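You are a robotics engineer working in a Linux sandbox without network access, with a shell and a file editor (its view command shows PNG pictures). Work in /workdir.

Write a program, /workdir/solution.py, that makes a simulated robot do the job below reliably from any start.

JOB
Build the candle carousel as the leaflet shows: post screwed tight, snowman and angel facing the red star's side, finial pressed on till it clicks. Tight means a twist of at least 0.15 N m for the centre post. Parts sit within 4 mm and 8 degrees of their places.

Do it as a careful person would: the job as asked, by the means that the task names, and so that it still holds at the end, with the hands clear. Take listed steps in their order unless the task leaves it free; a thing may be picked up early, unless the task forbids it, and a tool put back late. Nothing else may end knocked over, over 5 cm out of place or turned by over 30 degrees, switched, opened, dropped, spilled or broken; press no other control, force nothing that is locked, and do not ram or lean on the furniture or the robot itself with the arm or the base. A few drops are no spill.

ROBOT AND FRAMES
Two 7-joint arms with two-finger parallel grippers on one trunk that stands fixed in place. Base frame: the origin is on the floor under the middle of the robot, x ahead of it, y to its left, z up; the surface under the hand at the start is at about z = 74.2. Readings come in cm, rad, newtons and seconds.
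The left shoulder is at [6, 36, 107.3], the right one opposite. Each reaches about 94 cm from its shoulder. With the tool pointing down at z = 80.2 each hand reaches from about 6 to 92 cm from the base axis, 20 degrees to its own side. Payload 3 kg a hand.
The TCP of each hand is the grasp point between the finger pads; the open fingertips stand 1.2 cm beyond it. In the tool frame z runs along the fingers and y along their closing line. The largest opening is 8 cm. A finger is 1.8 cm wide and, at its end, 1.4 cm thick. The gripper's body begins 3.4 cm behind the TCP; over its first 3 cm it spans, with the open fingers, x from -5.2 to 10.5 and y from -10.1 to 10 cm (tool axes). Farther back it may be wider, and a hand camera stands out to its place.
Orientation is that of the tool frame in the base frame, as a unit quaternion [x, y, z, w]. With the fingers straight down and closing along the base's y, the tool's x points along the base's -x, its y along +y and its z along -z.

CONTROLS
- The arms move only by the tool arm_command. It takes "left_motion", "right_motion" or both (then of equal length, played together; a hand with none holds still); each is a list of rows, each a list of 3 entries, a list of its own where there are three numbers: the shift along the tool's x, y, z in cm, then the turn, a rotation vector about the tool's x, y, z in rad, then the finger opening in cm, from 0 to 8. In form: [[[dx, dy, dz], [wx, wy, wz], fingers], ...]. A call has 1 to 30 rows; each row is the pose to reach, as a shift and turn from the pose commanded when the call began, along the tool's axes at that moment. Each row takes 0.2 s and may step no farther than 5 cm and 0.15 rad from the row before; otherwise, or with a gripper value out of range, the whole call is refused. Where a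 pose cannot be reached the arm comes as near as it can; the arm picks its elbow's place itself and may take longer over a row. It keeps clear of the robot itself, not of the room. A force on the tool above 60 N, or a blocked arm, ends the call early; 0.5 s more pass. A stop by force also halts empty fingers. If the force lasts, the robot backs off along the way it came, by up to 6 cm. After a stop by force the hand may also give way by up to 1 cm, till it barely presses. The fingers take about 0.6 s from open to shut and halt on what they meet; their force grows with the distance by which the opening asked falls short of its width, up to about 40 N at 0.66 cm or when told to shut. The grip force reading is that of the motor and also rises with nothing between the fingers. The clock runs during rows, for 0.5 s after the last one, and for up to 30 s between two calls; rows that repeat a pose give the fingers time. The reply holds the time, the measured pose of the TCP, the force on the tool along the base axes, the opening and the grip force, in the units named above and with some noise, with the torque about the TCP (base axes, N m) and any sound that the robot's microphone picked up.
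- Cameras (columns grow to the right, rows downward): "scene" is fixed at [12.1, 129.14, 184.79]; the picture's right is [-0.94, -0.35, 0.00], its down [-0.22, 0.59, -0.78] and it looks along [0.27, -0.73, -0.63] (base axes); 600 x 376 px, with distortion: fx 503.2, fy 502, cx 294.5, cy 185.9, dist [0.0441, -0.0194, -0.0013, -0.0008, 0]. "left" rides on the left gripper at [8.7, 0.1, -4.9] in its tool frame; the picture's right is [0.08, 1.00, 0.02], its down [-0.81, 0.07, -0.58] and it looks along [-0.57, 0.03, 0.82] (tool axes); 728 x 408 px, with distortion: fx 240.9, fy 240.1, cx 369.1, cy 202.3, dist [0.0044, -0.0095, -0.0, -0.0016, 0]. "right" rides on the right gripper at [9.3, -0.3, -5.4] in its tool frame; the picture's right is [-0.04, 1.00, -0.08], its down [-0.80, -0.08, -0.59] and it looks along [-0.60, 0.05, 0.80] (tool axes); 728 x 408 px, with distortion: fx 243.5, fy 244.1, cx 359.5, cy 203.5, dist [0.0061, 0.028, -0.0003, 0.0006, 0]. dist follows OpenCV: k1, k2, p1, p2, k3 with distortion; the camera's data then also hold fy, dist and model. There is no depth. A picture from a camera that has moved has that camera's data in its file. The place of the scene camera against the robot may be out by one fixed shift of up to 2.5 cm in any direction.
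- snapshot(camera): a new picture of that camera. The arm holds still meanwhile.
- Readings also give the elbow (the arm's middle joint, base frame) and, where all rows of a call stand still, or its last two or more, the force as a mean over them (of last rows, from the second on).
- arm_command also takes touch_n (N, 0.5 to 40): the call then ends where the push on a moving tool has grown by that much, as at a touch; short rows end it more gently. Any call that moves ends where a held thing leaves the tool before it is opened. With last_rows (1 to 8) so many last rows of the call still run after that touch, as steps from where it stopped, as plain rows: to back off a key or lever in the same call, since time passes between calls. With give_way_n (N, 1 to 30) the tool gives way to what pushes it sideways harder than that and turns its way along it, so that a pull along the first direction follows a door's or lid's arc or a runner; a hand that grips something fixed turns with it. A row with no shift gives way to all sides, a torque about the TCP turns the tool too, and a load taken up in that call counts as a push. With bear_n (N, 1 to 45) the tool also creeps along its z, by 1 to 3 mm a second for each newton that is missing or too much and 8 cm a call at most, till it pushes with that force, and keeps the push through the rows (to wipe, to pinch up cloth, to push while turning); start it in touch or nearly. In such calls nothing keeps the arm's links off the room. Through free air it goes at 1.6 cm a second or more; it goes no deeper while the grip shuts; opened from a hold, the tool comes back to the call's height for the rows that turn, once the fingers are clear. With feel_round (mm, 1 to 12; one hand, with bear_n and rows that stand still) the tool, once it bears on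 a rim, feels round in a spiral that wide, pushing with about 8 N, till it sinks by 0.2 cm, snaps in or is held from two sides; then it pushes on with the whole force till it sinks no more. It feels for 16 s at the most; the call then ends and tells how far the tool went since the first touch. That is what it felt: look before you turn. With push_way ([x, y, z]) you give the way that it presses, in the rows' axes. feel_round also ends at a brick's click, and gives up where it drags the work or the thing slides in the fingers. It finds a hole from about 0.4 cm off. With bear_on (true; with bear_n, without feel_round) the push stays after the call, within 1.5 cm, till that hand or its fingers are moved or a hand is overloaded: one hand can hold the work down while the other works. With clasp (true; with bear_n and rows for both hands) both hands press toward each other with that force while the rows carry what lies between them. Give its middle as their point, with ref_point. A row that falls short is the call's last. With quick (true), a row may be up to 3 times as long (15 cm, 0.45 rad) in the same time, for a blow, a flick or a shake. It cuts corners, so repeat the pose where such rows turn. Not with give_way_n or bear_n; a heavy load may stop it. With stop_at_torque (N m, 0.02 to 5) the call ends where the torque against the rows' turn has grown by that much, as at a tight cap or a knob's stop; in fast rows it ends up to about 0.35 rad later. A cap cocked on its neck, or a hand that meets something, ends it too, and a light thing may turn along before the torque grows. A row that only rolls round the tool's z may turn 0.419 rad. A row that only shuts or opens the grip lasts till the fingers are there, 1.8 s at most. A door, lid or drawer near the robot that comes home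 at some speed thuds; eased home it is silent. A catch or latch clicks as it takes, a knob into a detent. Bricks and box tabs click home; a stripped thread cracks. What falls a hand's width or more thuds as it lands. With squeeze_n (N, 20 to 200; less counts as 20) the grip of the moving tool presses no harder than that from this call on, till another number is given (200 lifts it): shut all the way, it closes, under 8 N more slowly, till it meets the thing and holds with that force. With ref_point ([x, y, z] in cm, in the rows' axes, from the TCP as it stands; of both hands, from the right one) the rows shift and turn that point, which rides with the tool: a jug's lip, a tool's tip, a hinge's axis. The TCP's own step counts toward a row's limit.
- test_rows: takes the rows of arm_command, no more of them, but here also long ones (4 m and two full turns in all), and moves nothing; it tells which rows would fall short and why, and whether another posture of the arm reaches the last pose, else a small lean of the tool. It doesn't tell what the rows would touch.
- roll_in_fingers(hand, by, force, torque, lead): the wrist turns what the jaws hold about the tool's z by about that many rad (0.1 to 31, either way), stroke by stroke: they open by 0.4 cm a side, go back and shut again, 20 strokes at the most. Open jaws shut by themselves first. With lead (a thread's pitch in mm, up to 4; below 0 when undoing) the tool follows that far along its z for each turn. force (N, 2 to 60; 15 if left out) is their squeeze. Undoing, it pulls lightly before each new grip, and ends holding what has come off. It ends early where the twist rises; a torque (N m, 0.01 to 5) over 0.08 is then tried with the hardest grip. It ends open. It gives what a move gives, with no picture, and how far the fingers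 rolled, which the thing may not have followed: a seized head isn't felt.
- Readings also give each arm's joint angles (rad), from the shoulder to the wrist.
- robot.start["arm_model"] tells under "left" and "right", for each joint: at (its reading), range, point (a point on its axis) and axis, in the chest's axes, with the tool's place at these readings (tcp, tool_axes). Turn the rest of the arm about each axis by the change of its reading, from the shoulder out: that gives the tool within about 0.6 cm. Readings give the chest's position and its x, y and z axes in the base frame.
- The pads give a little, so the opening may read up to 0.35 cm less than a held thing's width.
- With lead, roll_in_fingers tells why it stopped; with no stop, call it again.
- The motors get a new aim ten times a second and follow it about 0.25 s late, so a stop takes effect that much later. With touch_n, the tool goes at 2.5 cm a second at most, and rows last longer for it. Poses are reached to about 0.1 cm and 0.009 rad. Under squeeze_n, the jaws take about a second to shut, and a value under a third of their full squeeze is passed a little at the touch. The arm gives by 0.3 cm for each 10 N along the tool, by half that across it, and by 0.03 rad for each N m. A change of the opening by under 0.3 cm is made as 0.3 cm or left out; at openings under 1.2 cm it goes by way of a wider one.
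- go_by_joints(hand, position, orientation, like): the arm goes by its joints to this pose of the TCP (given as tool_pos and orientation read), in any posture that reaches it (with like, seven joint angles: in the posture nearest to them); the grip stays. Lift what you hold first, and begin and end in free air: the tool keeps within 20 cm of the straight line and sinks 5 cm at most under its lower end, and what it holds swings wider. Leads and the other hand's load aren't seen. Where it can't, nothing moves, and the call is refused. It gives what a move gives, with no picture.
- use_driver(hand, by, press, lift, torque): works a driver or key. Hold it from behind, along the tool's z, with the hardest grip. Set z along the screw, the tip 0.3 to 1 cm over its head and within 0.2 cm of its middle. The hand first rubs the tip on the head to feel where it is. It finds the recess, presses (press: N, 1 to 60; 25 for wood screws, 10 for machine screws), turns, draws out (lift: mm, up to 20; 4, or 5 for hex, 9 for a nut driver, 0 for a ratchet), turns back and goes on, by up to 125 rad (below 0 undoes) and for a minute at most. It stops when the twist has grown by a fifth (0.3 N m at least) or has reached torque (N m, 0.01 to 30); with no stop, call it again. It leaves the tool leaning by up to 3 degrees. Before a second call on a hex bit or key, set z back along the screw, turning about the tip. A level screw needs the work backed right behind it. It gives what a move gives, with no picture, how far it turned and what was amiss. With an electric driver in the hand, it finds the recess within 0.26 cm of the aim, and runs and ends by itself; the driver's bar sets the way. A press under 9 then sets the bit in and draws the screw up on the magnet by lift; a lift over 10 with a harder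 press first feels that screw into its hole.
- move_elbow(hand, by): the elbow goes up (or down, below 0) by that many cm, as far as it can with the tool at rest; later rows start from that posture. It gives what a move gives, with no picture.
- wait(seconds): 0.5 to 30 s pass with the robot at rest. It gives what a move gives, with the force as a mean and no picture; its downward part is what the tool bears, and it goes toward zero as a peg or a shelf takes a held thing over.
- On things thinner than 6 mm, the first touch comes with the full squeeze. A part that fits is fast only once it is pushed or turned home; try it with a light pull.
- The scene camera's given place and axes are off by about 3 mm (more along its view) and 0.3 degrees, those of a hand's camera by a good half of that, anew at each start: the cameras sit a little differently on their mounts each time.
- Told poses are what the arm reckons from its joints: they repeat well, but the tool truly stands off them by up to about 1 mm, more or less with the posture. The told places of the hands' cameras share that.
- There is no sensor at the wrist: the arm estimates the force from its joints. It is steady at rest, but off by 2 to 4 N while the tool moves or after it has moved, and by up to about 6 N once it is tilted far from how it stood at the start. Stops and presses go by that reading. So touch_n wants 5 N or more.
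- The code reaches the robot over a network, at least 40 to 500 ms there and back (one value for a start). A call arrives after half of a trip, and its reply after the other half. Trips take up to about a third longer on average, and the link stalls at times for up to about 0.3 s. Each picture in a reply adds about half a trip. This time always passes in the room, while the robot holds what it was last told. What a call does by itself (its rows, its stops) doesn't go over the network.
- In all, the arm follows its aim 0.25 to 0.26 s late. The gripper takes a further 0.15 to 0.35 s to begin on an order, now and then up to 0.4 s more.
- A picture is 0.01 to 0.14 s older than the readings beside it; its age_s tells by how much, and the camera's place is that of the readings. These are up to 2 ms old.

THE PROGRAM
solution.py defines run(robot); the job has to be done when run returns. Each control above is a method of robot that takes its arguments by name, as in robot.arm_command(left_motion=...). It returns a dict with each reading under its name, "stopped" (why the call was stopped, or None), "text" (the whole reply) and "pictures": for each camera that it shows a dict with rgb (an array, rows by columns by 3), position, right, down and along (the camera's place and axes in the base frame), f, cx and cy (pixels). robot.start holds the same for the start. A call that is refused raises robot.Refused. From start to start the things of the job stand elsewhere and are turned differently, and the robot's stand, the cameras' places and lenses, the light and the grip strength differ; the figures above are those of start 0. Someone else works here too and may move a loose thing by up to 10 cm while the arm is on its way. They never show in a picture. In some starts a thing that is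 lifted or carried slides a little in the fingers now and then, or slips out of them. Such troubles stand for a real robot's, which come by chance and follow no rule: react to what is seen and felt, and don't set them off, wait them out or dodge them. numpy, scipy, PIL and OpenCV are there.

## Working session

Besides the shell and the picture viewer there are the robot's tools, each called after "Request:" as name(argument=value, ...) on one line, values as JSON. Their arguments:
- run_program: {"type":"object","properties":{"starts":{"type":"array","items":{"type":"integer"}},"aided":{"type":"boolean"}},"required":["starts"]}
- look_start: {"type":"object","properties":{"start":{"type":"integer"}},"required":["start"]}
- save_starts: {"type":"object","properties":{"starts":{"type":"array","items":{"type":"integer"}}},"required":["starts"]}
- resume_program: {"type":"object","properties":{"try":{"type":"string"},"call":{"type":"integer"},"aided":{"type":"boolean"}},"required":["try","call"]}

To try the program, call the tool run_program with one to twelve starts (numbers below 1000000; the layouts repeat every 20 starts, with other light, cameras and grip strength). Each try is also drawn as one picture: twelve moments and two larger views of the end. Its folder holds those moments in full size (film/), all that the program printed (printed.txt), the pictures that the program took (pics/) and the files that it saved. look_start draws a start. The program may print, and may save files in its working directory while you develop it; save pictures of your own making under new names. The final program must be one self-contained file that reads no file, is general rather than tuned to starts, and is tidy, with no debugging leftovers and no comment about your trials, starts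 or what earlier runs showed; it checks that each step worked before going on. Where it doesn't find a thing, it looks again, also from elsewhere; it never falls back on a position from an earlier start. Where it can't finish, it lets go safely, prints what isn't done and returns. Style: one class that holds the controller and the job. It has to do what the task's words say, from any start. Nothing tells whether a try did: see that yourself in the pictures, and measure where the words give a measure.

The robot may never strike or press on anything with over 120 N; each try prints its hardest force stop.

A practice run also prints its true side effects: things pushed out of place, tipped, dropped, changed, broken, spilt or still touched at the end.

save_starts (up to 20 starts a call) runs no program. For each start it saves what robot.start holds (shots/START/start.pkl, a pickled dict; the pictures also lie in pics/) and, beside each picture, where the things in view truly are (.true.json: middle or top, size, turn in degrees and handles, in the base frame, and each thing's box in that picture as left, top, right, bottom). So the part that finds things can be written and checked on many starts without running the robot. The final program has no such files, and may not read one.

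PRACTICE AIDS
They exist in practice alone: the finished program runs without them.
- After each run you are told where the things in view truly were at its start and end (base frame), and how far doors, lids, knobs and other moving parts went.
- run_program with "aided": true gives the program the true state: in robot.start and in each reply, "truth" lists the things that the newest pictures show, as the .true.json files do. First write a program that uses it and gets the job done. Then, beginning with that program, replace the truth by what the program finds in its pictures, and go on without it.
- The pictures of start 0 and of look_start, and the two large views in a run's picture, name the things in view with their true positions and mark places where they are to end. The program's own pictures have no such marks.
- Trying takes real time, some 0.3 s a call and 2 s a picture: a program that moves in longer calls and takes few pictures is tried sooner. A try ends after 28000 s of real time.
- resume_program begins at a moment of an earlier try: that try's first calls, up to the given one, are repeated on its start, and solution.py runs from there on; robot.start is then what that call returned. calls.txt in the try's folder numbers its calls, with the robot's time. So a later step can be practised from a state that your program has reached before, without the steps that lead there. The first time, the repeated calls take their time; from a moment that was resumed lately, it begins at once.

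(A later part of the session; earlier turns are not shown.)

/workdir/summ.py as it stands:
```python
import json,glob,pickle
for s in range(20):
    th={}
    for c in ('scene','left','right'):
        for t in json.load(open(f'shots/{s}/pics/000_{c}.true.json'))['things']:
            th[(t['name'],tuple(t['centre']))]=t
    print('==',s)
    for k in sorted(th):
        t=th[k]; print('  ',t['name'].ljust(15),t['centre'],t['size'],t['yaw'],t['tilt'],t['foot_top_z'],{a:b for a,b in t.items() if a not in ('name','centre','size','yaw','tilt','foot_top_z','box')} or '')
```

```bash
cd /workdir; python3 summ.py | sed -n '146,400p' | grep -v "thin candle" | sed 's/  */ /g'; python3 - <<'E'
import pickle, numpy as np
from PIL import Image
for cam in ('left','right','scene'):
  for k in range(0,20,10):
    ims=[pickle.load(open(f'shots/{s}/start.pkl','rb'))['pictures'][cam]['rgb'] for s in range(k,k+10)]
    if cam=='scene': ims=[i for i in ims]
    rows=[np.hstack(ims[i:i+2]) for i in range(0,10,2)]
    Image.fromarray(np.vstack(rows)).save(f'/tmp/m_{cam}_{k}.png')
E
```

```text
== 10
 brass finial [55.2, 36.7, 74.7] [2.3, 2.3, 3.6] 66.0 85 [73.4, 76.0] 
 candle board [69.7, -18.1, 74.7] [15.0, 23.6, 2.3] -105.0 0 [73.6, 75.8] 
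 carousel base [69.6, 3.9, 75.7] [21.5, 21.5, 4.2] -80.0 0 [73.6, 77.7] 
 centre post [60.8, 28.6, 84.7] [2.8, 2.8, 20.4] 105.0 0 [74.5, 94.9] 
 fan board [72.6, 31.0, 75.1] [19.3, 27.9, 3.1] -108.0 0 [73.6, 76.7] 
 fan wheel [76.7, 29.7, 76.0] [17.2, 17.2, 3.0] 105.0 0 [74.5, 77.5] 
 wooden angel [68.4, -16.9, 77.9] [4.1, 2.9, 6.7] 108.0 0 [74.5, 81.2] 
 wooden snowman [78.4, -16.8, 78.1] [3.3, 3.3, 7.1] -74.0 0 [74.5, 81.6] 
 wooden tree [63.7, -9.5, 78.3] [3.4, 3.4, 7.5] -118.0 0 [74.5, 82.0] 
== 11
 brass finial [62.6, 38.6, 74.9] [2.0, 2.0, 3.2] -93.0 85 [73.3, 76.4] 
 candle board [70.7, -18.7, 74.9] [13.4, 21.0, 2.0] -80.0 0 [73.9, 75.9] 
 carousel base [71.4, 1.5, 75.7] [19.1, 19.1, 3.7] 5.0 0 [73.9, 77.6] 
 carousel leaflet [95.5, 6.8, 87.1] [41.9, 19.2, 26.5] -89.0 0 [73.9, 100.3] 
 centre post [57.3, 19.7, 83.8] [2.5, 2.5, 18.1] -137.0 0 [74.7, 92.9] 
 fan board [67.2, 23.6, 75.3] [17.2, 24.8, 2.8] -98.0 0 [73.9, 76.6] 
 fan wheel [71.0, 23.1, 76.1] [15.3, 15.3, 2.7] 79.0 0 [74.7, 77.4] 
 wooden angel [73.6, -15.8, 77.7] [3.6, 2.6, 5.9] 127.0 0 [74.7, 80.6] 
 wooden snowman [79.8, -13.2, 77.9] [3.0, 3.0, 6.3] -113.0 0 [74.7, 81.0] 
 wooden tree [63.8, -15.0, 78.1] [3.1, 3.1, 6.7] -180.0 0 [74.7, 81.4] 
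== 12
 brass finial [63.4, 47.1, 74.8] [2.0, 2.0, 3.3] 86.0 85 [73.7, 76.0] 
 candle board [71.1, -14.3, 74.8] [13.6, 21.4, 2.0] -107.0 0 [73.8, 75.8] 
 carousel base [69.2, 12.9, 75.7] [19.5, 19.5, 3.8] -100.0 0 [73.8, 77.6] 
 centre post [60.6, 30.3, 83.9] [2.5, 2.5, 18.5] -4.0 0 [74.7, 93.2] 
 fan board [72.3, 35.0, 75.2] [17.5, 25.3, 2.8] -88.0 0 [73.8, 76.6] 
 fan wheel [76.2, 35.2, 76.0] [15.7, 15.7, 2.7] -166.0 0 [74.7, 77.4] 
 wooden angel [69.4, -4.0, 76.8] [3.7, 2.6, 6.0] 161.0 0 [73.8, 79.8] 
 wooden snowman [75.0, -19.6, 77.9] [3.0, 3.0, 6.4] 54.0 0 [74.7, 81.1] 
 wooden tree [65.1, -10.0, 78.1] [3.1, 3.1, 6.8] 43.0 0 [74.7, 81.5] 
== 13
 brass finial [52.6, 32.3, 77.0] [2.3, 2.3, 3.6] 79.0 85 [75.7, 78.3] 
 candle board [71.2, -11.9, 76.1] [15.0, 23.6, 2.3] -69.0 0 [74.9, 77.2] 
 carousel base [65.2, 9.9, 77.0] [21.5, 21.5, 4.2] -65.0 0 [74.9, 79.1] 
 centre post [52.6, 26.0, 86.1] [2.8, 2.8, 20.4] 149.0 0 [75.9, 96.3] 
 fan board [64.2, 32.9, 76.5] [19.3, 27.9, 3.1] -98.0 0 [74.9, 78.0] 
 fan wheel [66.7, 33.2, 77.4] [17.2, 17.2, 3.0] 178.0 0 [75.9, 78.9] 
 wooden angel [69.0, -9.1, 79.2] [4.1, 2.9, 6.7] -98.0 0 [75.9, 82.5] 
 wooden snowman [60.5, -12.6, 79.4] [3.3, 3.3, 7.1] -129.0 0 [75.9, 83.0] 
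 wooden tree [70.8, -21.8, 78.7] [3.4, 3.4, 7.5] 178.0 0 [74.9, 82.4] 
== 14
 brass finial [55.1, 48.1, 75.0] [2.2, 2.2, 3.6] -84.0 85 [73.7, 76.3] 
 candle board [63.0, -9.4, 75.0] [15.0, 23.5, 2.2] -101.0 0 [73.8, 76.1] 
 carousel base [62.7, 13.3, 75.9] [21.4, 21.4, 4.2] -97.0 0 [73.8, 78.0] 
 centre post [52.1, 29.7, 85.0] [2.8, 2.8, 20.3] -61.0 0 [74.8, 95.1] 
 fan board [62.7, 35.4, 75.4] [19.2, 27.8, 3.1] -91.0 0 [73.8, 76.9] 
 fan wheel [67.2, 37.3, 76.3] [17.2, 17.2, 3.0] -116.0 0 [74.8, 77.8] 
 wooden angel [67.8, -11.2, 78.1] [4.1, 2.9, 6.6] 32.0 0 [74.8, 81.4] 
 wooden snowman [73.5, -4.3, 78.3] [3.3, 3.3, 7.1] 137.0 0 [74.8, 81.9] 
 wooden tree [53.4, -6.0, 78.5] [3.4, 3.4, 7.5] 17.0 0 [74.8, 82.3] 
== 15
 brass finial [55.2, 37.5, 75.8] [2.2, 2.2, 3.5] -110.0 85 [74.6, 77.0] 
 candle board [71.3, -7.5, 74.9] [14.5, 22.7, 2.2] -69.0 0 [73.8, 75.9] 
 carousel base [70.6, 15.1, 75.8] [20.7, 20.7, 4.0] -95.0 0 [73.8, 77.8] 
 centre post [57.4, 31.5, 84.5] [2.7, 2.7, 19.6] 57.0 0 [74.7, 94.3] 
 fan board [67.1, 37.8, 75.3] [18.6, 26.9, 3.0] -87.0 0 [73.8, 76.8] 
 fan wheel [69.3, 42.0, 76.2] [16.6, 16.6, 2.9] 132.0 0 [74.7, 77.6] 
 wooden angel [69.6, -3.8, 77.9] [3.9, 2.8, 6.4] 145.0 0 [74.7, 81.1] 
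 wooden snowman [60.1, -7.1, 78.1] [3.2, 3.2, 6.8] 92.0 0 [74.7, 81.5] 
 wooden tree [75.3, -1.3, 78.3] [3.3, 3.3, 7.2] -33.0 0 [74.7, 81.9] 
== 16
 brass finial [59.3, 18.9, 74.9] [2.1, 2.1, 3.5] 19.0 85 [73.7, 76.2] 
 candle board [74.5, -27.8, 74.9] [14.3, 22.5, 2.1] -76.0 0 [73.9, 76.0] 
 carousel base [76.4, -5.6, 75.8] [20.4, 20.4, 4.0] -105.0 0 [73.9, 77.8] 
 centre post [67.0, 11.4, 84.5] [2.7, 2.7, 19.4] 112.0 0 [74.8, 94.2] 
 fan board [76.5, 17.8, 75.3] [18.4, 26.6, 3.0] -85.0 0 [73.9, 76.8] 
 fan wheel [79.3, 23.7, 76.2] [16.4, 16.4, 2.9] 42.0 0 [74.8, 77.6] 
 wooden angel [72.8, -22.9, 77.9] [3.9, 2.8, 6.3] -154.0 0 [74.8, 81.1] 
 wooden snowman [70.4, -28.1, 78.1] [3.2, 3.2, 6.7] -149.0 0 [74.8, 81.5] 
 wooden tree [65.1, -26.8, 78.3] [3.3, 3.3, 7.2] -26.0 0 [74.8, 81.9] 
== 17
 brass finial [48.1, 29.4, 75.4] [2.0, 2.0, 3.2] -55.0 85 [74.1, 76.8] 
 candle board [65.7, -14.7, 75.5] [13.4, 21.0, 2.0] -92.0 0 [74.5, 76.5] 
 carousel base [66.1, 7.4, 76.3] [19.1, 19.1, 3.7] -90.0 0 [74.5, 78.2] 
 carousel leaflet [89.1, 6.6, 88.5] [44.6, 20.5, 28.2] -87.0 0 [74.4, 102.6] 
 centre post [54.7, 26.0, 84.4] [2.5, 2.5, 18.2] -46.0 0 [75.3, 93.5] 
 fan board [61.8, 34.1, 75.8] [17.2, 24.8, 2.8] -70.0 0 [74.5, 77.2] 
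 fan wheel [64.2, 32.7, 76.6] [15.4, 15.4, 2.7] 40.0 0 [75.3, 78.0] 
 wooden angel [52.0, -10.0, 77.4] [3.6, 2.6, 5.9] -61.0 0 [74.4, 80.4] 
 wooden snowman [74.3, -11.2, 78.5] [3.0, 3.0, 6.3] 20.0 0 [75.3, 81.6] 
 wooden tree [61.1, -29.2, 75.8] [3.1, 3.1, 6.7] -1.0 98 [73.2, 78.4] 
== 18
 brass finial [49.6, 40.2, 74.4] [2.0, 2.0, 3.3] 94.0 85 [73.2, 75.6] 
 candle board [68.1, -12.0, 74.4] [13.6, 21.4, 2.0] -90.0 0 [73.4, 75.4] 
 carousel base [68.1, 13.5, 75.3] [19.4, 19.4, 3.8] -83.0 0 [73.4, 77.2] 
 carousel leaflet [91.4, 10.1, 85.7] [38.9, 17.8, 24.6] -89.0 0 [73.4, 97.9] 
 centre post [56.3, 27.1, 83.5] [2.5, 2.5, 18.5] 43.0 0 [74.3, 92.7] 
 fan board [67.9, 34.2, 74.8] [17.5, 25.3, 2.8] -92.0 0 [73.4, 76.2] 
 fan wheel [69.5, 33.2, 75.6] [15.6, 15.6, 2.7] 176.0 0 [74.3, 77.0] 
 wooden angel [68.6, -8.0, 77.3] [3.7, 2.6, 6.0] 72.0 0 [74.3, 80.3] 
 wooden snowman [76.6, -7.3, 77.5] [3.0, 3.0, 6.4] -112.0 0 [74.3, 80.7] 
 wooden tree [58.2, -10.5, 77.7] [3.1, 3.1, 6.8] 126.0 0 [74.3, 81.1] 
== 19
 brass finial [50.7, 24.8, 74.5] [2.1, 2.1, 3.4] 130.0 85 [73.3, 75.8] 
 candle board [68.6, -23.9, 74.5] [14.0, 22.1, 2.1] -81.0 0 [73.5, 75.6] 
 carousel base [61.9, 1.5, 75.4] [20.0, 20.0, 3.9] -1.0 0 [73.5, 77.4] 
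 carousel leaflet [92.5, 0.8, 86.5] [41.2, 18.9, 26.0] -90.0 0 [73.5, 99.5] 
 centre post [56.9, 18.6, 83.9] [2.6, 2.6, 19.0] 83.0 0 [74.4, 93.4] 
 fan board [66.4, 24.5, 74.9] [18.0, 26.1, 2.9] -87.0 0 [73.5, 76.4] 
 fan wheel [69.6, 22.3, 75.8] [16.1, 16.1, 2.8] -172.0 0 [74.4, 77.2] 
 wooden angel [73.5, -17.2, 77.5] [3.8, 2.7, 6.2] 5.0 0 [74.4, 80.6] 
 wooden snowman [69.9, -29.4, 77.7] [3.1, 3.1, 6.6] 5.0 0 [74.4, 81.0] 
 wooden tree [63.4, -22.8, 77.9] [3.2, 3.2, 7.0] 92.0 0 [74.4, 81.4] 
```

View /tmp/m_left_0.png

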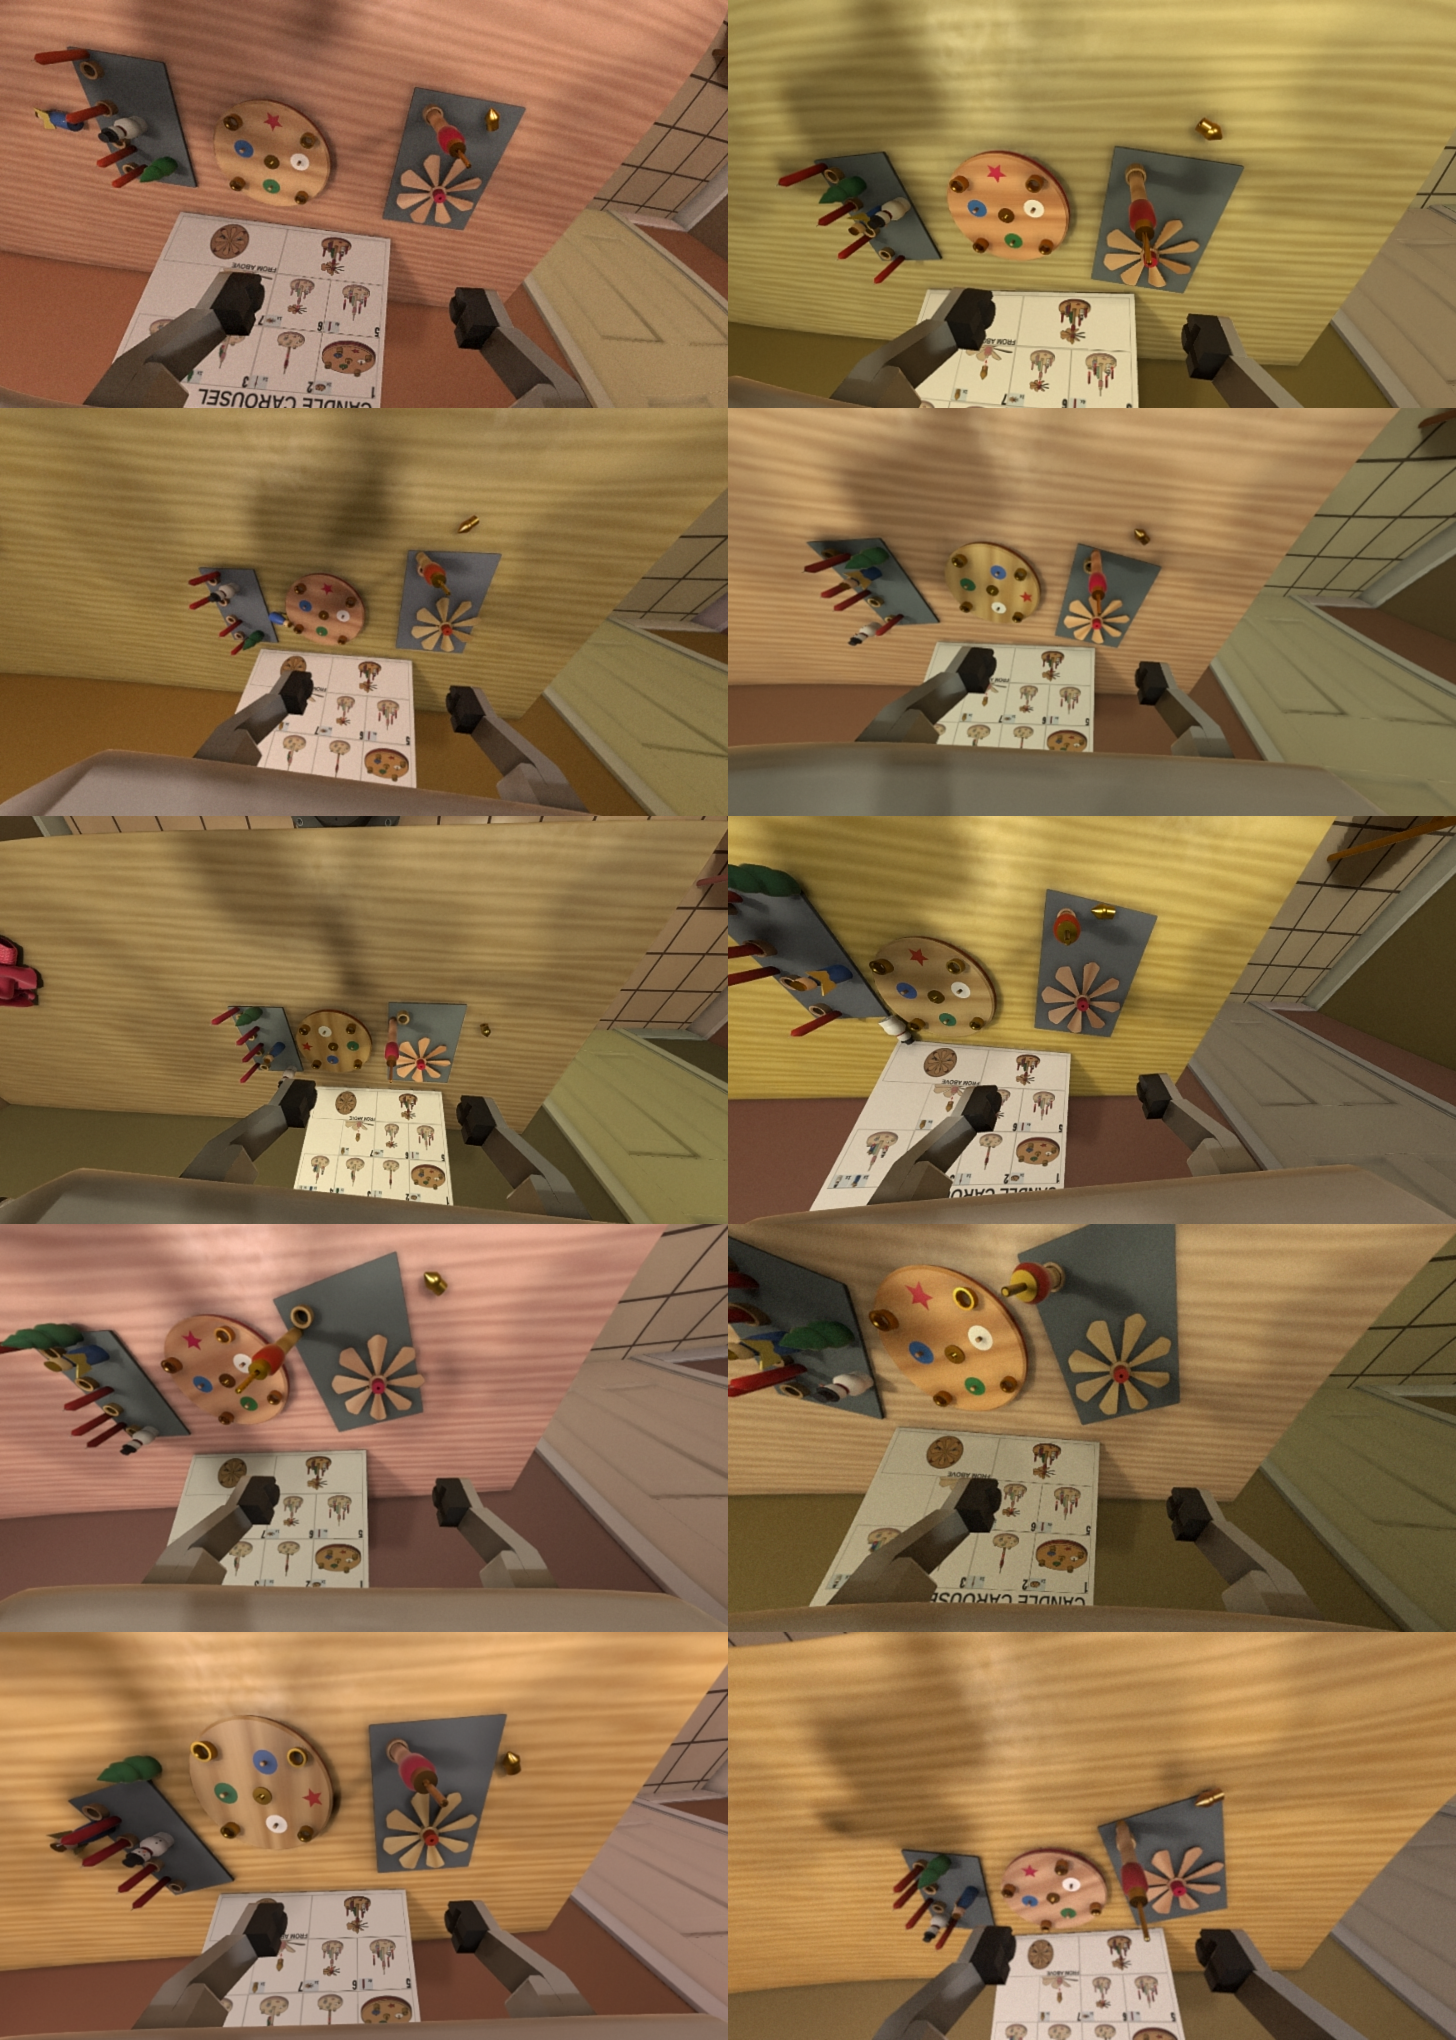

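View /tmp/m_left_10.png

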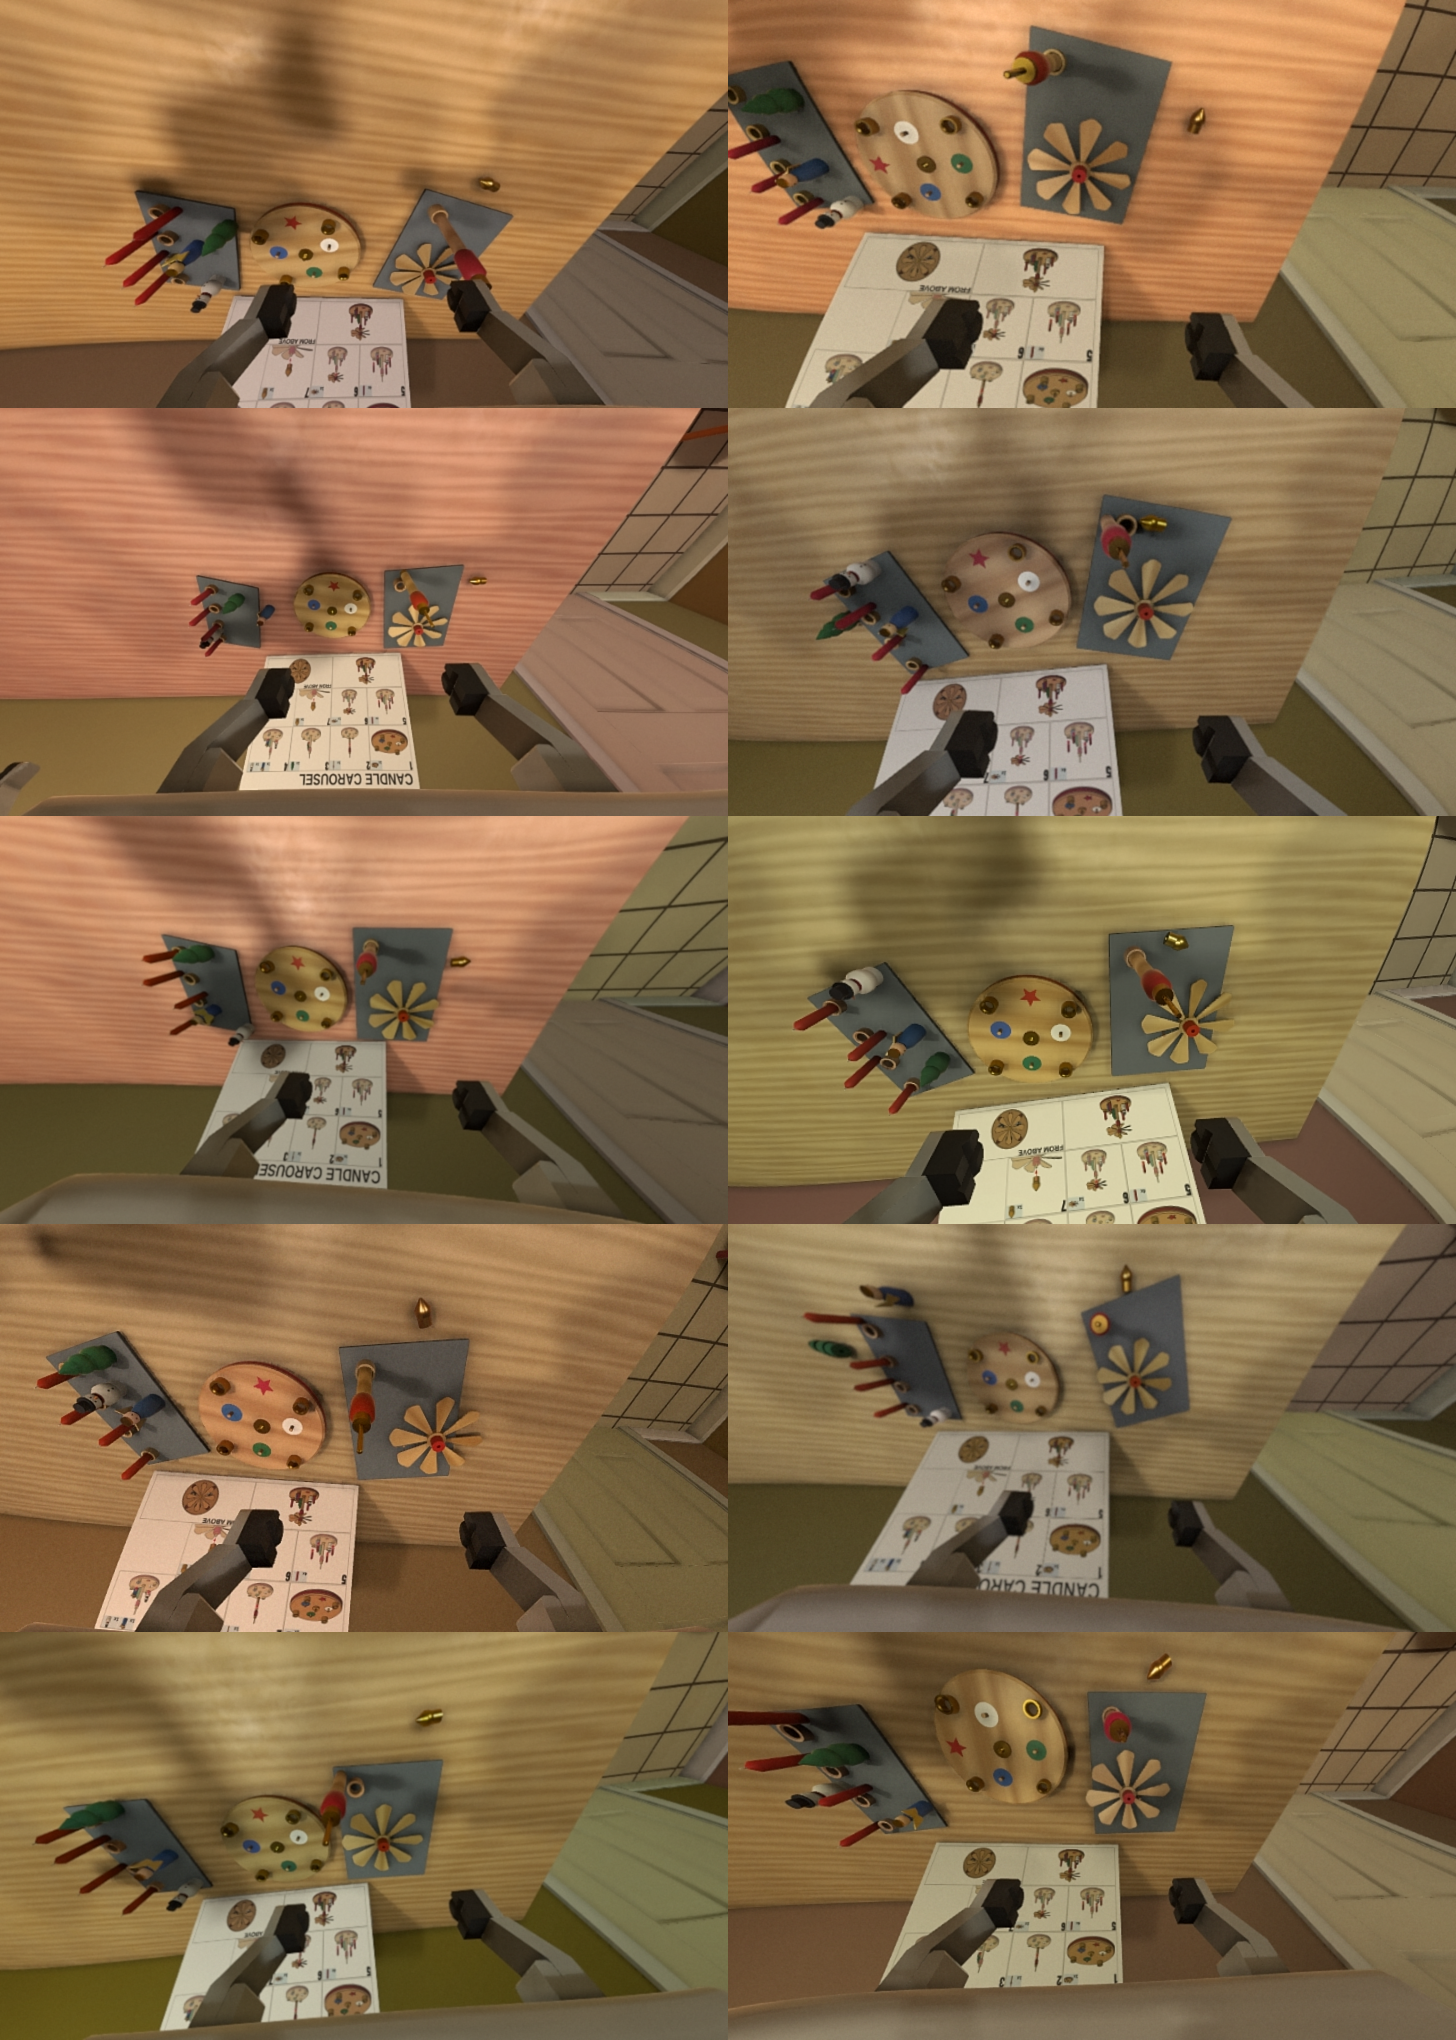

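```bash
cd /workdir; python3 - <<'E'
import pickle, numpy as np
from scipy.spatial.transform import Rotation as R
np.set_printoptions(precision=2,suppress=True,linewidth=200)
for s in range(20):
    d=pickle.load(open(f'shots/{s}/start.pkl','rb'))
    print(s,d['left_tool_pos'],d['right_tool_pos'],d['left_orientation'],d['chest position'],d['chest axes'][0], 'scene',d['pictures']['scene']['position'],d['pictures']['scene']['f'],d['pictures']['scene']['rgb'].shape)
    for h in ('left','right'):
        p=d['pictures'][h]; Rm=R.from_quat(d[h+'_orientation']).as_matrix()
        print('    ',h,Rm.T@(p['position']-d[h+'_tool_pos']),Rm.T@p['along'],p['f'],p['rgb'].shape,p['dist'],p['model'])
E
```

```text
0 [55.8, 20.57, 108.41] [47.44, -22.25, 107.52] [-0.001, 1.0, -0.001, 0.0] [0.0, -0.01, 107.32] [1.0, 0.0005, 0.0] scene [ 12.1  129.14 184.79] 503.2 (376, 600, 3)
     left [ 8.67  0.1  -4.97] [-0.58  0.03  0.82] 240.9 (408, 728, 3) [ 0.   -0.01 -0.   -0.    0.  ] radial
     right [ 9.25 -0.18 -5.41] [-0.6   0.04  0.8 ] 243.5 (408, 728, 3) [ 0.01  0.03 -0.    0.    0.  ] radial
1 [56.58, 34.84, 101.84] [61.14, -18.82, 101.84] [-0.001, 1.0, -0.001, -0.001] [-0.0, 0.0, 107.29] [1.0, 0.0, 0.0] scene [ 10.21 102.4  148.48] 508.3 (376, 600, 3)
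     left [ 8.94  0.29 -5.57] [-0.54 -0.06  0.84] 249.5 (408, 728, 3) [-0.02 -0.    0.    0.    0.  ] radial
     right [ 8.76 -0.33 -4.93] [-0.53 -0.04  0.84] 184.2 (408, 728, 3) [-0.    0.01  0.   -0.    0.  ] radial
2 [53.26, 16.74, 103.08] [49.63, -22.62, 107.02] [0.001, 1.0, 0.0, 0.0] [0.01, -0.0, 107.3] [1.0, -0.0002, 0.0] scene [ 28.36 -80.06 161.6 ] 518.5 (376, 600, 3)
     left [ 8.88 -0.24 -5.57] [-0.51 -0.06  0.86] 170.7 (408, 728, 3) [-0.01  0.   -0.    0.    0.  ] radial
     right [ 8.71  0.54 -5.25] [-0.55  0.02  0.84] 183.2 (408, 728, 3) [ 0.03 -0.01  0.    0.    0.  ] radial
3 [52.91, 30.37, 103.19] [56.96, -15.98, 98.98] [0.0, 1.0, -0.001, 0.0] [-0.01, 0.01, 107.29] [1.0, -0.0001, 0.0] scene [ 35.68  12.6  172.71] 508.3 (376, 600, 3)
     left [ 8.76  0.2  -5.53] [-0.6   0.06  0.8 ] 195.3 (408, 728, 3) [-0.03  0.01  0.   -0.    0.  ] radial
     right [ 8.63 -0.27 -5.3 ] [-0.6   0.02  0.8 ] 183.6 (408, 728, 3) [ 0.03 -0.    0.    0.    0.  ] radial
4 [49.73, 26.76, 106.11] [68.36, -14.25, 108.43] [0.0, 1.0, 0.0, 0.0] [0.0, 0.01, 107.3] [1.0, 0.0, 0.0] scene [ 46.08  16.84 169.81] 484.0 (376, 600, 3)
     left [ 8.91 -0.24 -5.2 ] [-0.5  -0.01  0.86] 182.7 (408, 728, 3) [ 0.01 -0.    0.    0.    0.  ] radial
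     right [ 8.75 -0.13 -5.43] [-0.56  0.07  0.83] 187.9 (408, 728, 3) [ 0.03 -0.    0.    0.    0.  ] radial
5 [65.48, 22.85, 101.74] [52.86, -24.48, 100.12] [0.0, 1.0, 0.0, 0.0] [0.0, -0.01, 107.3] [1.0, -0.0001, 0.0] scene [ 31.94  97.67 151.24] 503.2 (376, 600, 3)
     left [ 9.    0.42 -5.36] [-0.55  0.03  0.83] 176.7 (408, 728, 3) [-0.01  0.    0.   -0.    0.  ] radial
     right [ 8.64 -0.44 -5.36] [-0.54  0.07  0.84] 159.4 (408, 728, 3) [ 0.01  0.   -0.   -0.    0.  ] radial
6 [57.34, 39.77, 102.26] [67.08, -11.01, 103.37] [0.0, 1.0, 0.0, 0.0] [0.01, 0.01, 107.31] [1.0, 0.0, 0.0] scene [  6.58 132.78 185.6 ] 503.2 (376, 600, 3)
     left [ 8.71  0.46 -5.21] [-0.62 -0.01  0.79] 207.1 (408, 728, 3) [-0.03  0.01  0.   -0.    0.  ] radial
     right [ 8.99  0.58 -5.24] [-0.6   0.04  0.8 ] 237.1 (408, 728, 3) [ 0.   -0.01  0.    0.    0.  ] radial
7 [59.34, 22.61, 104.23] [49.65, -26.64, 101.54] [0.0, 1.0, 0.0, 0.0] [-0.01, 0.0, 107.28] [1.0, 0.0001, 0.0] scene [ 26.54   2.8  168.5 ] 508.3 (376, 600, 3)
     left [ 8.4  -0.24 -5.09] [-0.61  0.02  0.79] 215.2 (408, 728, 3) [-0.    0.02  0.   -0.    0.  ] radial
     right [ 8.81 -0.06 -5.22] [-0.62  0.05  0.78] 189.6 (408, 728, 3) [-0.  0. -0. -0.  0.] radial
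8 [56.36, 33.36, 99.29] [62.84, -18.38, 100.39] [0.001, 1.0, 0.0, -0.001] [-0.0, 0.0, 107.29] [1.0, -0.0001, 0.0] scene [-60.85 154.9  200.51] 518.5 (376, 600, 3)
     left [ 8.32 -0.27 -4.98] [-0.53  0.03  0.85] 200.4 (408, 728, 3) [-0.01  0.    0.    0.    0.  ] radial
     right [ 8.79 -0.43 -5.3 ] [-0.58 -0.01  0.82] 200.2 (408, 728, 3) [-0.01 -0.   -0.   -0.    0.  ] radial
9 [48.68, 23.56, 102.13] [53.94, -23.63, 101.66] [0.001, 1.0, 0.0, 0.0] [-0.0, -0.0, 107.3] [1.0, 0.0001, 0.0] scene [ 42.81  81.32 133.87] 397.0 (376, 600, 3)
     left [ 8.76 -0.24 -4.96] [-0.54 -0.07  0.84] 217.3 (408, 728, 3) [-0.03  0.02 -0.    0.    0.  ] radial
     right [ 9.07  0.21 -5.05] [-0.53 -0.06  0.85] 291.0 (408, 728, 3) [ 0.03 -0.03 -0.   -0.    0.  ] radial
10 [49.97, 15.2, 98.96] [51.05, -20.89, 98.55] [0.0, 1.0, -0.001, -0.001] [-0.01, -0.01, 107.29] [1.0, -0.0004, 0.0] scene [ 48.37  68.58 144.94] 373.0 (376, 600, 3)
     left [ 9.12 -0.42 -5.34] [-0.5   0.03  0.86] 194.1 (408, 728, 3) [-0.    0.01 -0.   -0.    0.  ] radial
     right [ 9.23 -0.42 -5.51] [-0.53  0.03  0.85] 274.5 (408, 728, 3) [ 0.01 -0.01  0.    0.    0.  ] radial
11 [64.16, 25.77, 105.93] [56.51, -32.13, 101.42] [0.0, 1.0, 0.0, 0.0] [-0.01, 0.01, 107.3] [1.0, 0.0004, 0.0] scene [ 24.59  64.08 134.16] 412.3 (376, 600, 3)
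     left [ 8.85 -0.06 -5.5 ] [-0.52  0.04  0.85] 263.2 (408, 728, 3) [ 0.   -0.01  0.   -0.    0.  ] radial
     right [ 8.82 -0.07 -5.23] [-0.53 -0.01  0.85] 214.0 (408, 728, 3) [-0.01  0.02  0.   -0.    0.  ] radial
12 [50.94, 19.94, 108.59] [64.72, -18.96, 107.55] [0.0, 1.0, 0.0, 0.0] [0.01, 0.01, 107.3] [1.0, 0.0, 0.0] scene [ 25.15  73.94 132.12] 450.5 (376, 600, 3)
     left [ 8.48 -0.23 -5.18] [-0.54 -0.04  0.84] 182.5 (408, 728, 3) [ 0.04 -0.01  0.    0.    0.  ] radial
     right [ 8.64  0.56 -4.88] [-0.58  0.07  0.81] 193.9 (408, 728, 3) [-0.01  0.01  0.   -0.    0.  ] radial
13 [55.58, 23.64, 108.21] [59.58, -20.73, 104.6] [-0.002, 1.0, -0.001, 0.0] [-0.01, -0.0, 107.31] [1.0, -0.0004, 0.0] scene [ 35.52 -66.86 106.37] 503.2 (376, 600, 3)
     left [ 8.6  -0.41 -5.23] [-0.5  -0.01  0.87] 237.6 (408, 728, 3) [-0.02 -0.    0.   -0.    0.  ] radial
     right [ 8.62  0.32 -5.06] [-0.5  -0.06  0.87] 253.4 (408, 728, 3) [ 0.   -0.01 -0.   -0.    0.  ] radial
14 [53.77, 31.7, 107.08] [60.42, -20.19, 106.42] [-0.001, 1.0, 0.001, -0.001] [-0.01, 0.0, 107.3] [1.0, 0.0003, 0.0] scene [-31.73 161.56 211.25] 508.3 (376, 600, 3)
     left [ 8.5  -0.21 -5.25] [-0.53 -0.06  0.85] 174.1 (408, 728, 3) [-0.    0.01 -0.   -0.    0.  ] radial
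     right [ 8.81  0.31 -5.24] [-0.6  -0.03  0.8 ] 195.1 (408, 728, 3) [ 0.02 -0.   -0.   -0.    0.  ] radial
15 [55.78, 23.29, 107.71] [55.46, -13.69, 99.67] [0.001, 1.0, -0.001, 0.002] [0.0, -0.01, 107.31] [1.0, 0.0, 0.0] scene [ 25.2   72.51 138.99] 470.3 (376, 600, 3)
     left [ 8.57 -0.31 -5.32] [-0.49  0.06  0.87] 255.2 (408, 728, 3) [ 0.01 -0.01 -0.   -0.    0.  ] radial
     right [ 8.71  0.34 -4.86] [-0.58 -0.02  0.82] 258.5 (408, 728, 3) [ 0.01 -0.01  0.    0.    0.  ] radial
16 [63.2, 12.44, 104.58] [47.85, -30.13, 103.05] [-0.001, 1.0, 0.0, 0.0] [-0.01, 0.0, 107.32] [1.0, 0.0004, 0.0] scene [ 40.61 -53.47 146.06] 503.2 (376, 600, 3)
     left [ 9.33 -0.03 -5.51] [-0.59  0.01  0.81] 244.8 (408, 728, 3) [-0.02 -0.   -0.   -0.    0.  ] radial
     right [ 8.47 -0.28 -5.17] [-0.52 -0.06  0.85] 188.1 (408, 728, 3) [ 0.02 -0.   -0.    0.    0.  ] radial
17 [63.73, 27.17, 107.45] [56.07, -24.13, 105.61] [-0.001, 1.0, 0.0, 0.001] [0.01, -0.0, 107.3] [1.0, 0.0003, 0.0] scene [ 19.73  94.32 161.84] 513.3 (376, 600, 3)
     left [ 8.63  0.09 -5.61] [-0.51 -0.01  0.86] 178.5 (408, 728, 3) [-0.02  0.01 -0.   -0.    0.  ] radial
     right [ 8.58 -0.16 -5.03] [-0.58  0.07  0.81] 275.4 (408, 728, 3) [ 0.   -0.01  0.    0.    0.  ] radial
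18 [57.46, 30.46, 98.32] [63.68, -23.46, 102.08] [0.0, 1.0, 0.0, 0.0] [0.0, -0.01, 107.32] [1.0, -0.0002, 0.0] scene [ 42.18  -2.31 169.91] 418.8 (376, 600, 3)
     left [ 9.16 -0.32 -5.58] [-0.51 -0.02  0.86] 182.4 (408, 728, 3) [ 0.03 -0.01 -0.    0.    0.  ] radial
     right [ 8.89  0.17 -5.05] [-0.51 -0.01  0.86] 263.2 (408, 728, 3) [ 0.03 -0.02 -0.   -0.    0.  ] radial
19 [62.79, 16.81, 102.71] [53.1, -25.96, 103.19] [0.0, 1.0, 0.0, 0.001] [0.01, 0.01, 107.32] [1.0, -0.0001, 0.0] scene [ 10.27  83.49 151.14] 508.3 (376, 600, 3)
     left [ 8.65 -0.05 -5.58] [-0.56  0.06  0.83] 188.8 (408, 728, 3) [-0.03  0.01 -0.    0.    0.  ] radial
     right [ 8.11 -0.18 -4.9 ] [-0.52  0.06  0.85] 209.7 (408, 728, 3) [ 0.02  0.01 -0.   -0.    0.  ] radial
```

```bash
mkdir -p /workdir/dev; cd /workdir; cat > dev/lib0.py <<'E'
import numpy as np, pickle, time
from scipy.spatial.transform import Rotation as Rot
np.set_printoptions(precision=3, suppress=True, linewidth=200)
DOWN = np.diag([-1., 1., -1.])
def Rz(a): return Rot.from_rotvec([0,0,a]).as_matrix()
def Ry(a): return Rot.from_rotvec([0,a,0]).as_matrix()
def Rx(a): return Rot.from_rotvec([a,0,0]).as_matrix()
def ori(yaw, tilt=0):
    return Rz(np.radians(yaw)) @ Ry(-np.radians(tilt)) @ DOWN
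class Bot:
    def __init__(s, robot):
        s.r = robot; s.last = robot.start; s.n=0; s.shots=[]
        s.cam={}
        for h in ('left','right'):
            if h in robot.start.get('pictures',{}):
                p=robot.start['pictures'][h]; P,R=s.pose(h)
                s.cam[h]=(R.T@(p['position']-P), R.T@np.array([p['right'],p['down'],p['along']]).T)
    def pose(s,h):
        return np.array(s.last[h+'_tool_pos'],float), Rot.from_quat(s.last[h+'_orientation']).as_matrix()
    def rows(s,h,p,R,grip,step=4.5,rstep=0.14):
        p0,R0=s.pose(h)
        d=R0.T@(np.array(p)-p0); w=Rot.from_matrix(R0.T@R).as_rotvec()
        n=int(max(1,np.ceil(np.linalg.norm(d)/step),np.ceil(np.linalg.norm(w)/rstep)))
        return [[(d*k/n).tolist(),(w*k/n).tolist(),grip] for k in range(1,n+1)]
    def move(s,h,p,R,grip=8,step=4.5,rstep=0.14,hold=0,**kw):
        while True:
            rows=s.rows(h,p,R,grip,step,rstep); rows+= [rows[-1]]*hold
            s.last=s.r.arm_command(**{h+'_motion':rows[:30]},**kw)
            if len(rows)<=30 or s.last['stopped']: break
        if s.last['stopped']: print('STOP',s.last['stopped'])
        return s.last
    def look(s,h,target,yaw,tilt,dist,grip=8):
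        R=ori(yaw,tilt); cp,cR=s.cam[h]
        p=np.array(target)-R@cR[:,2]*dist-R@cp
        s.move(h,p,R,grip)
        print('look',p,s.pose(h)[0])
        return s.snap(h)
    def snap(s,h):
        r=s.r.snapshot(camera=h); s.shots.append(r)
        return r
    def save(s): pickle.dump(s.shots,open('shots.pkl','wb'))
E
cat dev/lib0.py > solution.py; cat >> solution.py <<'E'
def run(robot):
    b=Bot(robot)
    print([k for k in dir(robot) if not k.startswith('_')])
    print(robot.start.get('truth'))
    t=time.time()
    r=b.move('left',[56,15,108],ori(0)); print(time.time()-t, r.keys(), r['text'], list(r['pictures']))
    b.move('right',[45,-40,108],ori(0))
    r=b.look('left',[88,6,87],0,20,27); print(r.keys(), r['text'], r.get('truth'))
    b.look('left',[92,15,93],0,20,17)
    b.look('left',[92,-3,93],0,20,17)
    b.look('left',[87,-3,86],0,15,17)
    b.look('left',[87,15,86],0,15,17)
    b.look('left',[83,15,80],0,5,18)
    b.look('left',[83,0,80],0,5,18)
    b.look('left',[66,4.7,76],0,-15,20)
    b.look('left',[66,4.7,76],0,10,17)
    b.move('left',[60,5,105],ori(0))
    b.move('left',[70,34,105],ori(0))
    b.look('left',[69.8,34,76.5],0,-25,22)
    b.move('left',[56,34,105],ori(0))
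    b.look('left',[56.2,29.8,90],0,30,17)
    b.look('left',[56.2,29.8,80],0,30,19)
    b.move('left',[45,42,90],ori(0,20))
    b.look('left',[56,42,76],0,10,15)
    b.look('right',[61.6,-29.7,75.4],0,0,14)
    b.look('right',[62,-18,79],0,10,17)
    b.look('right',[62,-18,79],-60,10,17)
    b.save()
E
```

```text
(no output)
```

Request:
run_program(starts=[0], aided=true)

```text
start 0: the program ran to its end; ended at 51 s after 38 calls; force stops 0; side effects: none; picture: runs/002_start0/film.png
truly, at the start (base frame, cm): carousel base middle [65.9, 4.7, 76.1], turned -100.0 degrees; fan wheel middle [69.8, 34.0, 76.5], turned -68.0 degrees; wooden tree middle [68.4, -14.1, 78.5], turned -25.0 degrees; wooden snowman middle [61.7, -16.5, 78.3], turned 113.0 degrees; wooden angel middle [61.6, -29.7, 75.4], turned -11.0 degrees; thin candle middle [51.9, -19.8, 78.5], turned 57.0 degrees; thin candle middle [59.3, -19.9, 78.5], turned 46.0 degrees; thin candle middle [66.0, -19.3, 78.5], turned -147.0 degrees; thin candle middle [69.7, -18.9, 78.5], turned 108.0 degrees; centre post middle [56.2, 29.8, 84.3], turned 106.0 degrees; brass finial middle [56.0, 38.9, 76.1], turned 26.0 degrees; candle board middle [62.3, -16.8, 75.3], turned -96.0 degrees; fan board middle [66.0, 34.3, 75.6], turned -95.0 degrees
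truly, at the end (base frame, cm): carousel base middle [65.9, 4.7, 76.1], turned -100.0 degrees; fan wheel middle [69.8, 34.0, 76.5], turned -68.0 degrees; wooden tree middle [68.4, -14.1, 78.5], turned -25.0 degrees; wooden snowman middle [61.7, -16.5, 78.3], turned 113.0 degrees; wooden angel middle [61.6, -29.7, 75.4], turned -11.0 degrees; thin candle middle [51.9, -19.8, 78.5], turned 57.0 degrees; thin candle middle [59.3, -19.9, 78.5], turned 46.0 degrees; thin candle middle [66.0, -19.3, 78.5], turned -147.0 degrees; thin candle middle [69.7, -18.9, 78.5], turned 108.0 degrees; centre post middle [56.2, 29.8, 84.3], turned 106.0 degrees; brass finial middle [56.0, 38.9, 76.1], turned 26.0 degrees; candle board middle [62.3, -16.8, 75.3], turned -96.0 degrees; fan board middle [66.0, 34.3, 75.6], turned -95.0 degrees; carousel leaflet middle [91.6, 4.4, 88.1], turned -94.0 degrees; red elbow middle [61.3, 54.7, 47.9], turned -10.0 degrees; strainer cup middle [68.4, 53.3, 48.1], turned -100.0 degrees
me': 'fan wheel', 'centre': [69.8, 34.0, 76.5], 'size': [15.5, 15.5, 2.7], 'yaw': -68.0, 'tilt': 0, 'foot_top_z': [75.1, 77.8]}, {'name': 'wooden tree', 'centre': [68.4, -14.1, 78.5], 'size': [3.1, 3.1, 6.7], 'yaw': -25.0, 'tilt': 0, 'foot_top_z': [75.1, 81.8]}, {'name': 'wooden snowman', 'centre': [61.7, -16.5, 78.3], 'size': [3.0, 3.0, 6.3], 'yaw': 113.0, 'tilt': 0, 'foot_top_z': [75.1, 81.5]}, {'name': 'wooden angel', 'centre': [61.6, -29.7, 75.4], 'size': [3.7, 2.6, 6.0], 'yaw': -11.0, 'tilt': 93, 'foot_top_z': [73.8, 77.1]}, {'name': 'thin candle', 'centre': [51.9, -19.8, 78.5], 'size': [1.3, 1.3, 6.7], 'yaw': 57.0, 'tilt': 0, 'foot_top_z': [75.1, 81.8]}, {'name': 'thin candle', 'centre': [59.3, -19.9, 78.5], 'size': [1.3, 1.3, 6.7], 'yaw': 46.0, 'tilt': 0, 'foot_top_z':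 [75.1, 81.8]}, {'name': 'thin candle', 'centre': [66.0, -19.3, 78.5], 'size': [1.3, 1.3, 6.7], 'yaw': -147.0, 'tilt': 0, 'foot_top_z': [75.1, 81.8]}, {'name': 'thin candle', 'centre': [69.7, -18.9, 78.5], 'size': [1.3, 1.3, 6.7], 'yaw': 108.0, 'tilt': 0, 'foot_top_z': [75.1, 81.8]}, {'name': 'centre post', 'centre': [56.2, 29.8, 84.3], 'size': [2.5, 2.5, 18.3], 'yaw': 106.0, 'tilt': 0, 'foot_top_z': [75.1, 93.4]}, {'name': 'brass finial', 'centre': [56.0, 38.9, 76.1], 'size': [2.0, 2.0, 3.3], 'yaw': 26.0, 'tilt': 85, 'foot_top_z': [75.0, 77.3]}, {'name': 'carousel leaflet', 'centre': [91.6, 4.4, 88.1], 'size': [43.8, 20.1, 27.7], 'yaw': -94.0, 'tilt': 0, 'foot_top_z': [74.2, 101.9]}, {'name': 'candle board', 'centre': [62.3, -16.8, 75.3], 'size': [13.5, 21.2, 2.0], 'yaw': -96.0, 'tilt': 0, 'foot_top_z': [74.2, 76.3]}, {'name': 'fan board', 'centre': [66.0, 34.3, 75.6], 'size': [17.3, 25.0, 2.8], 'yaw': -95.0, 'tilt': 0, 'foot_top_z': [74.2, 77.0]}]
look [ 87.895  14.469 101.   ] [ 87.85  14.43 101.11]
look [ 87.895  -3.531 101.   ] [ 87.85   8.65 100.96]
look [83.608 -3.531 94.327] [86.94  6.55 99.91]
look [83.608 14.469 94.327] [83.63 14.49 94.27]
look [80.46  14.444 89.554] [80.44 14.51 89.59]
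look [80.46  -0.556 89.554] [80.37  0.9  89.49]
look [66.191  4.093 87.723] [66.11  4.02 87.84]
look [63.347  4.169 84.591] [63.35  4.19 84.58]
look [71.671 33.342 89.979] [71.71 33.42 90.1 ]
look [50.768 29.269 97.165] [50.67 29.26 97.33]
look [48.953 29.218 88.005] [48.96 29.2  87.99]
look [54.765 41.52  83.182] [54.72 41.5  83.13]
look [ 62.455 -30.137  81.175] [ 62.4  -30.19  81.19]
look [ 59.651 -18.569  86.883] [ 59.5  -18.59  86.84]
look [ 60.332 -16.25   86.883] [ 60.4  -16.24  86.86]
```

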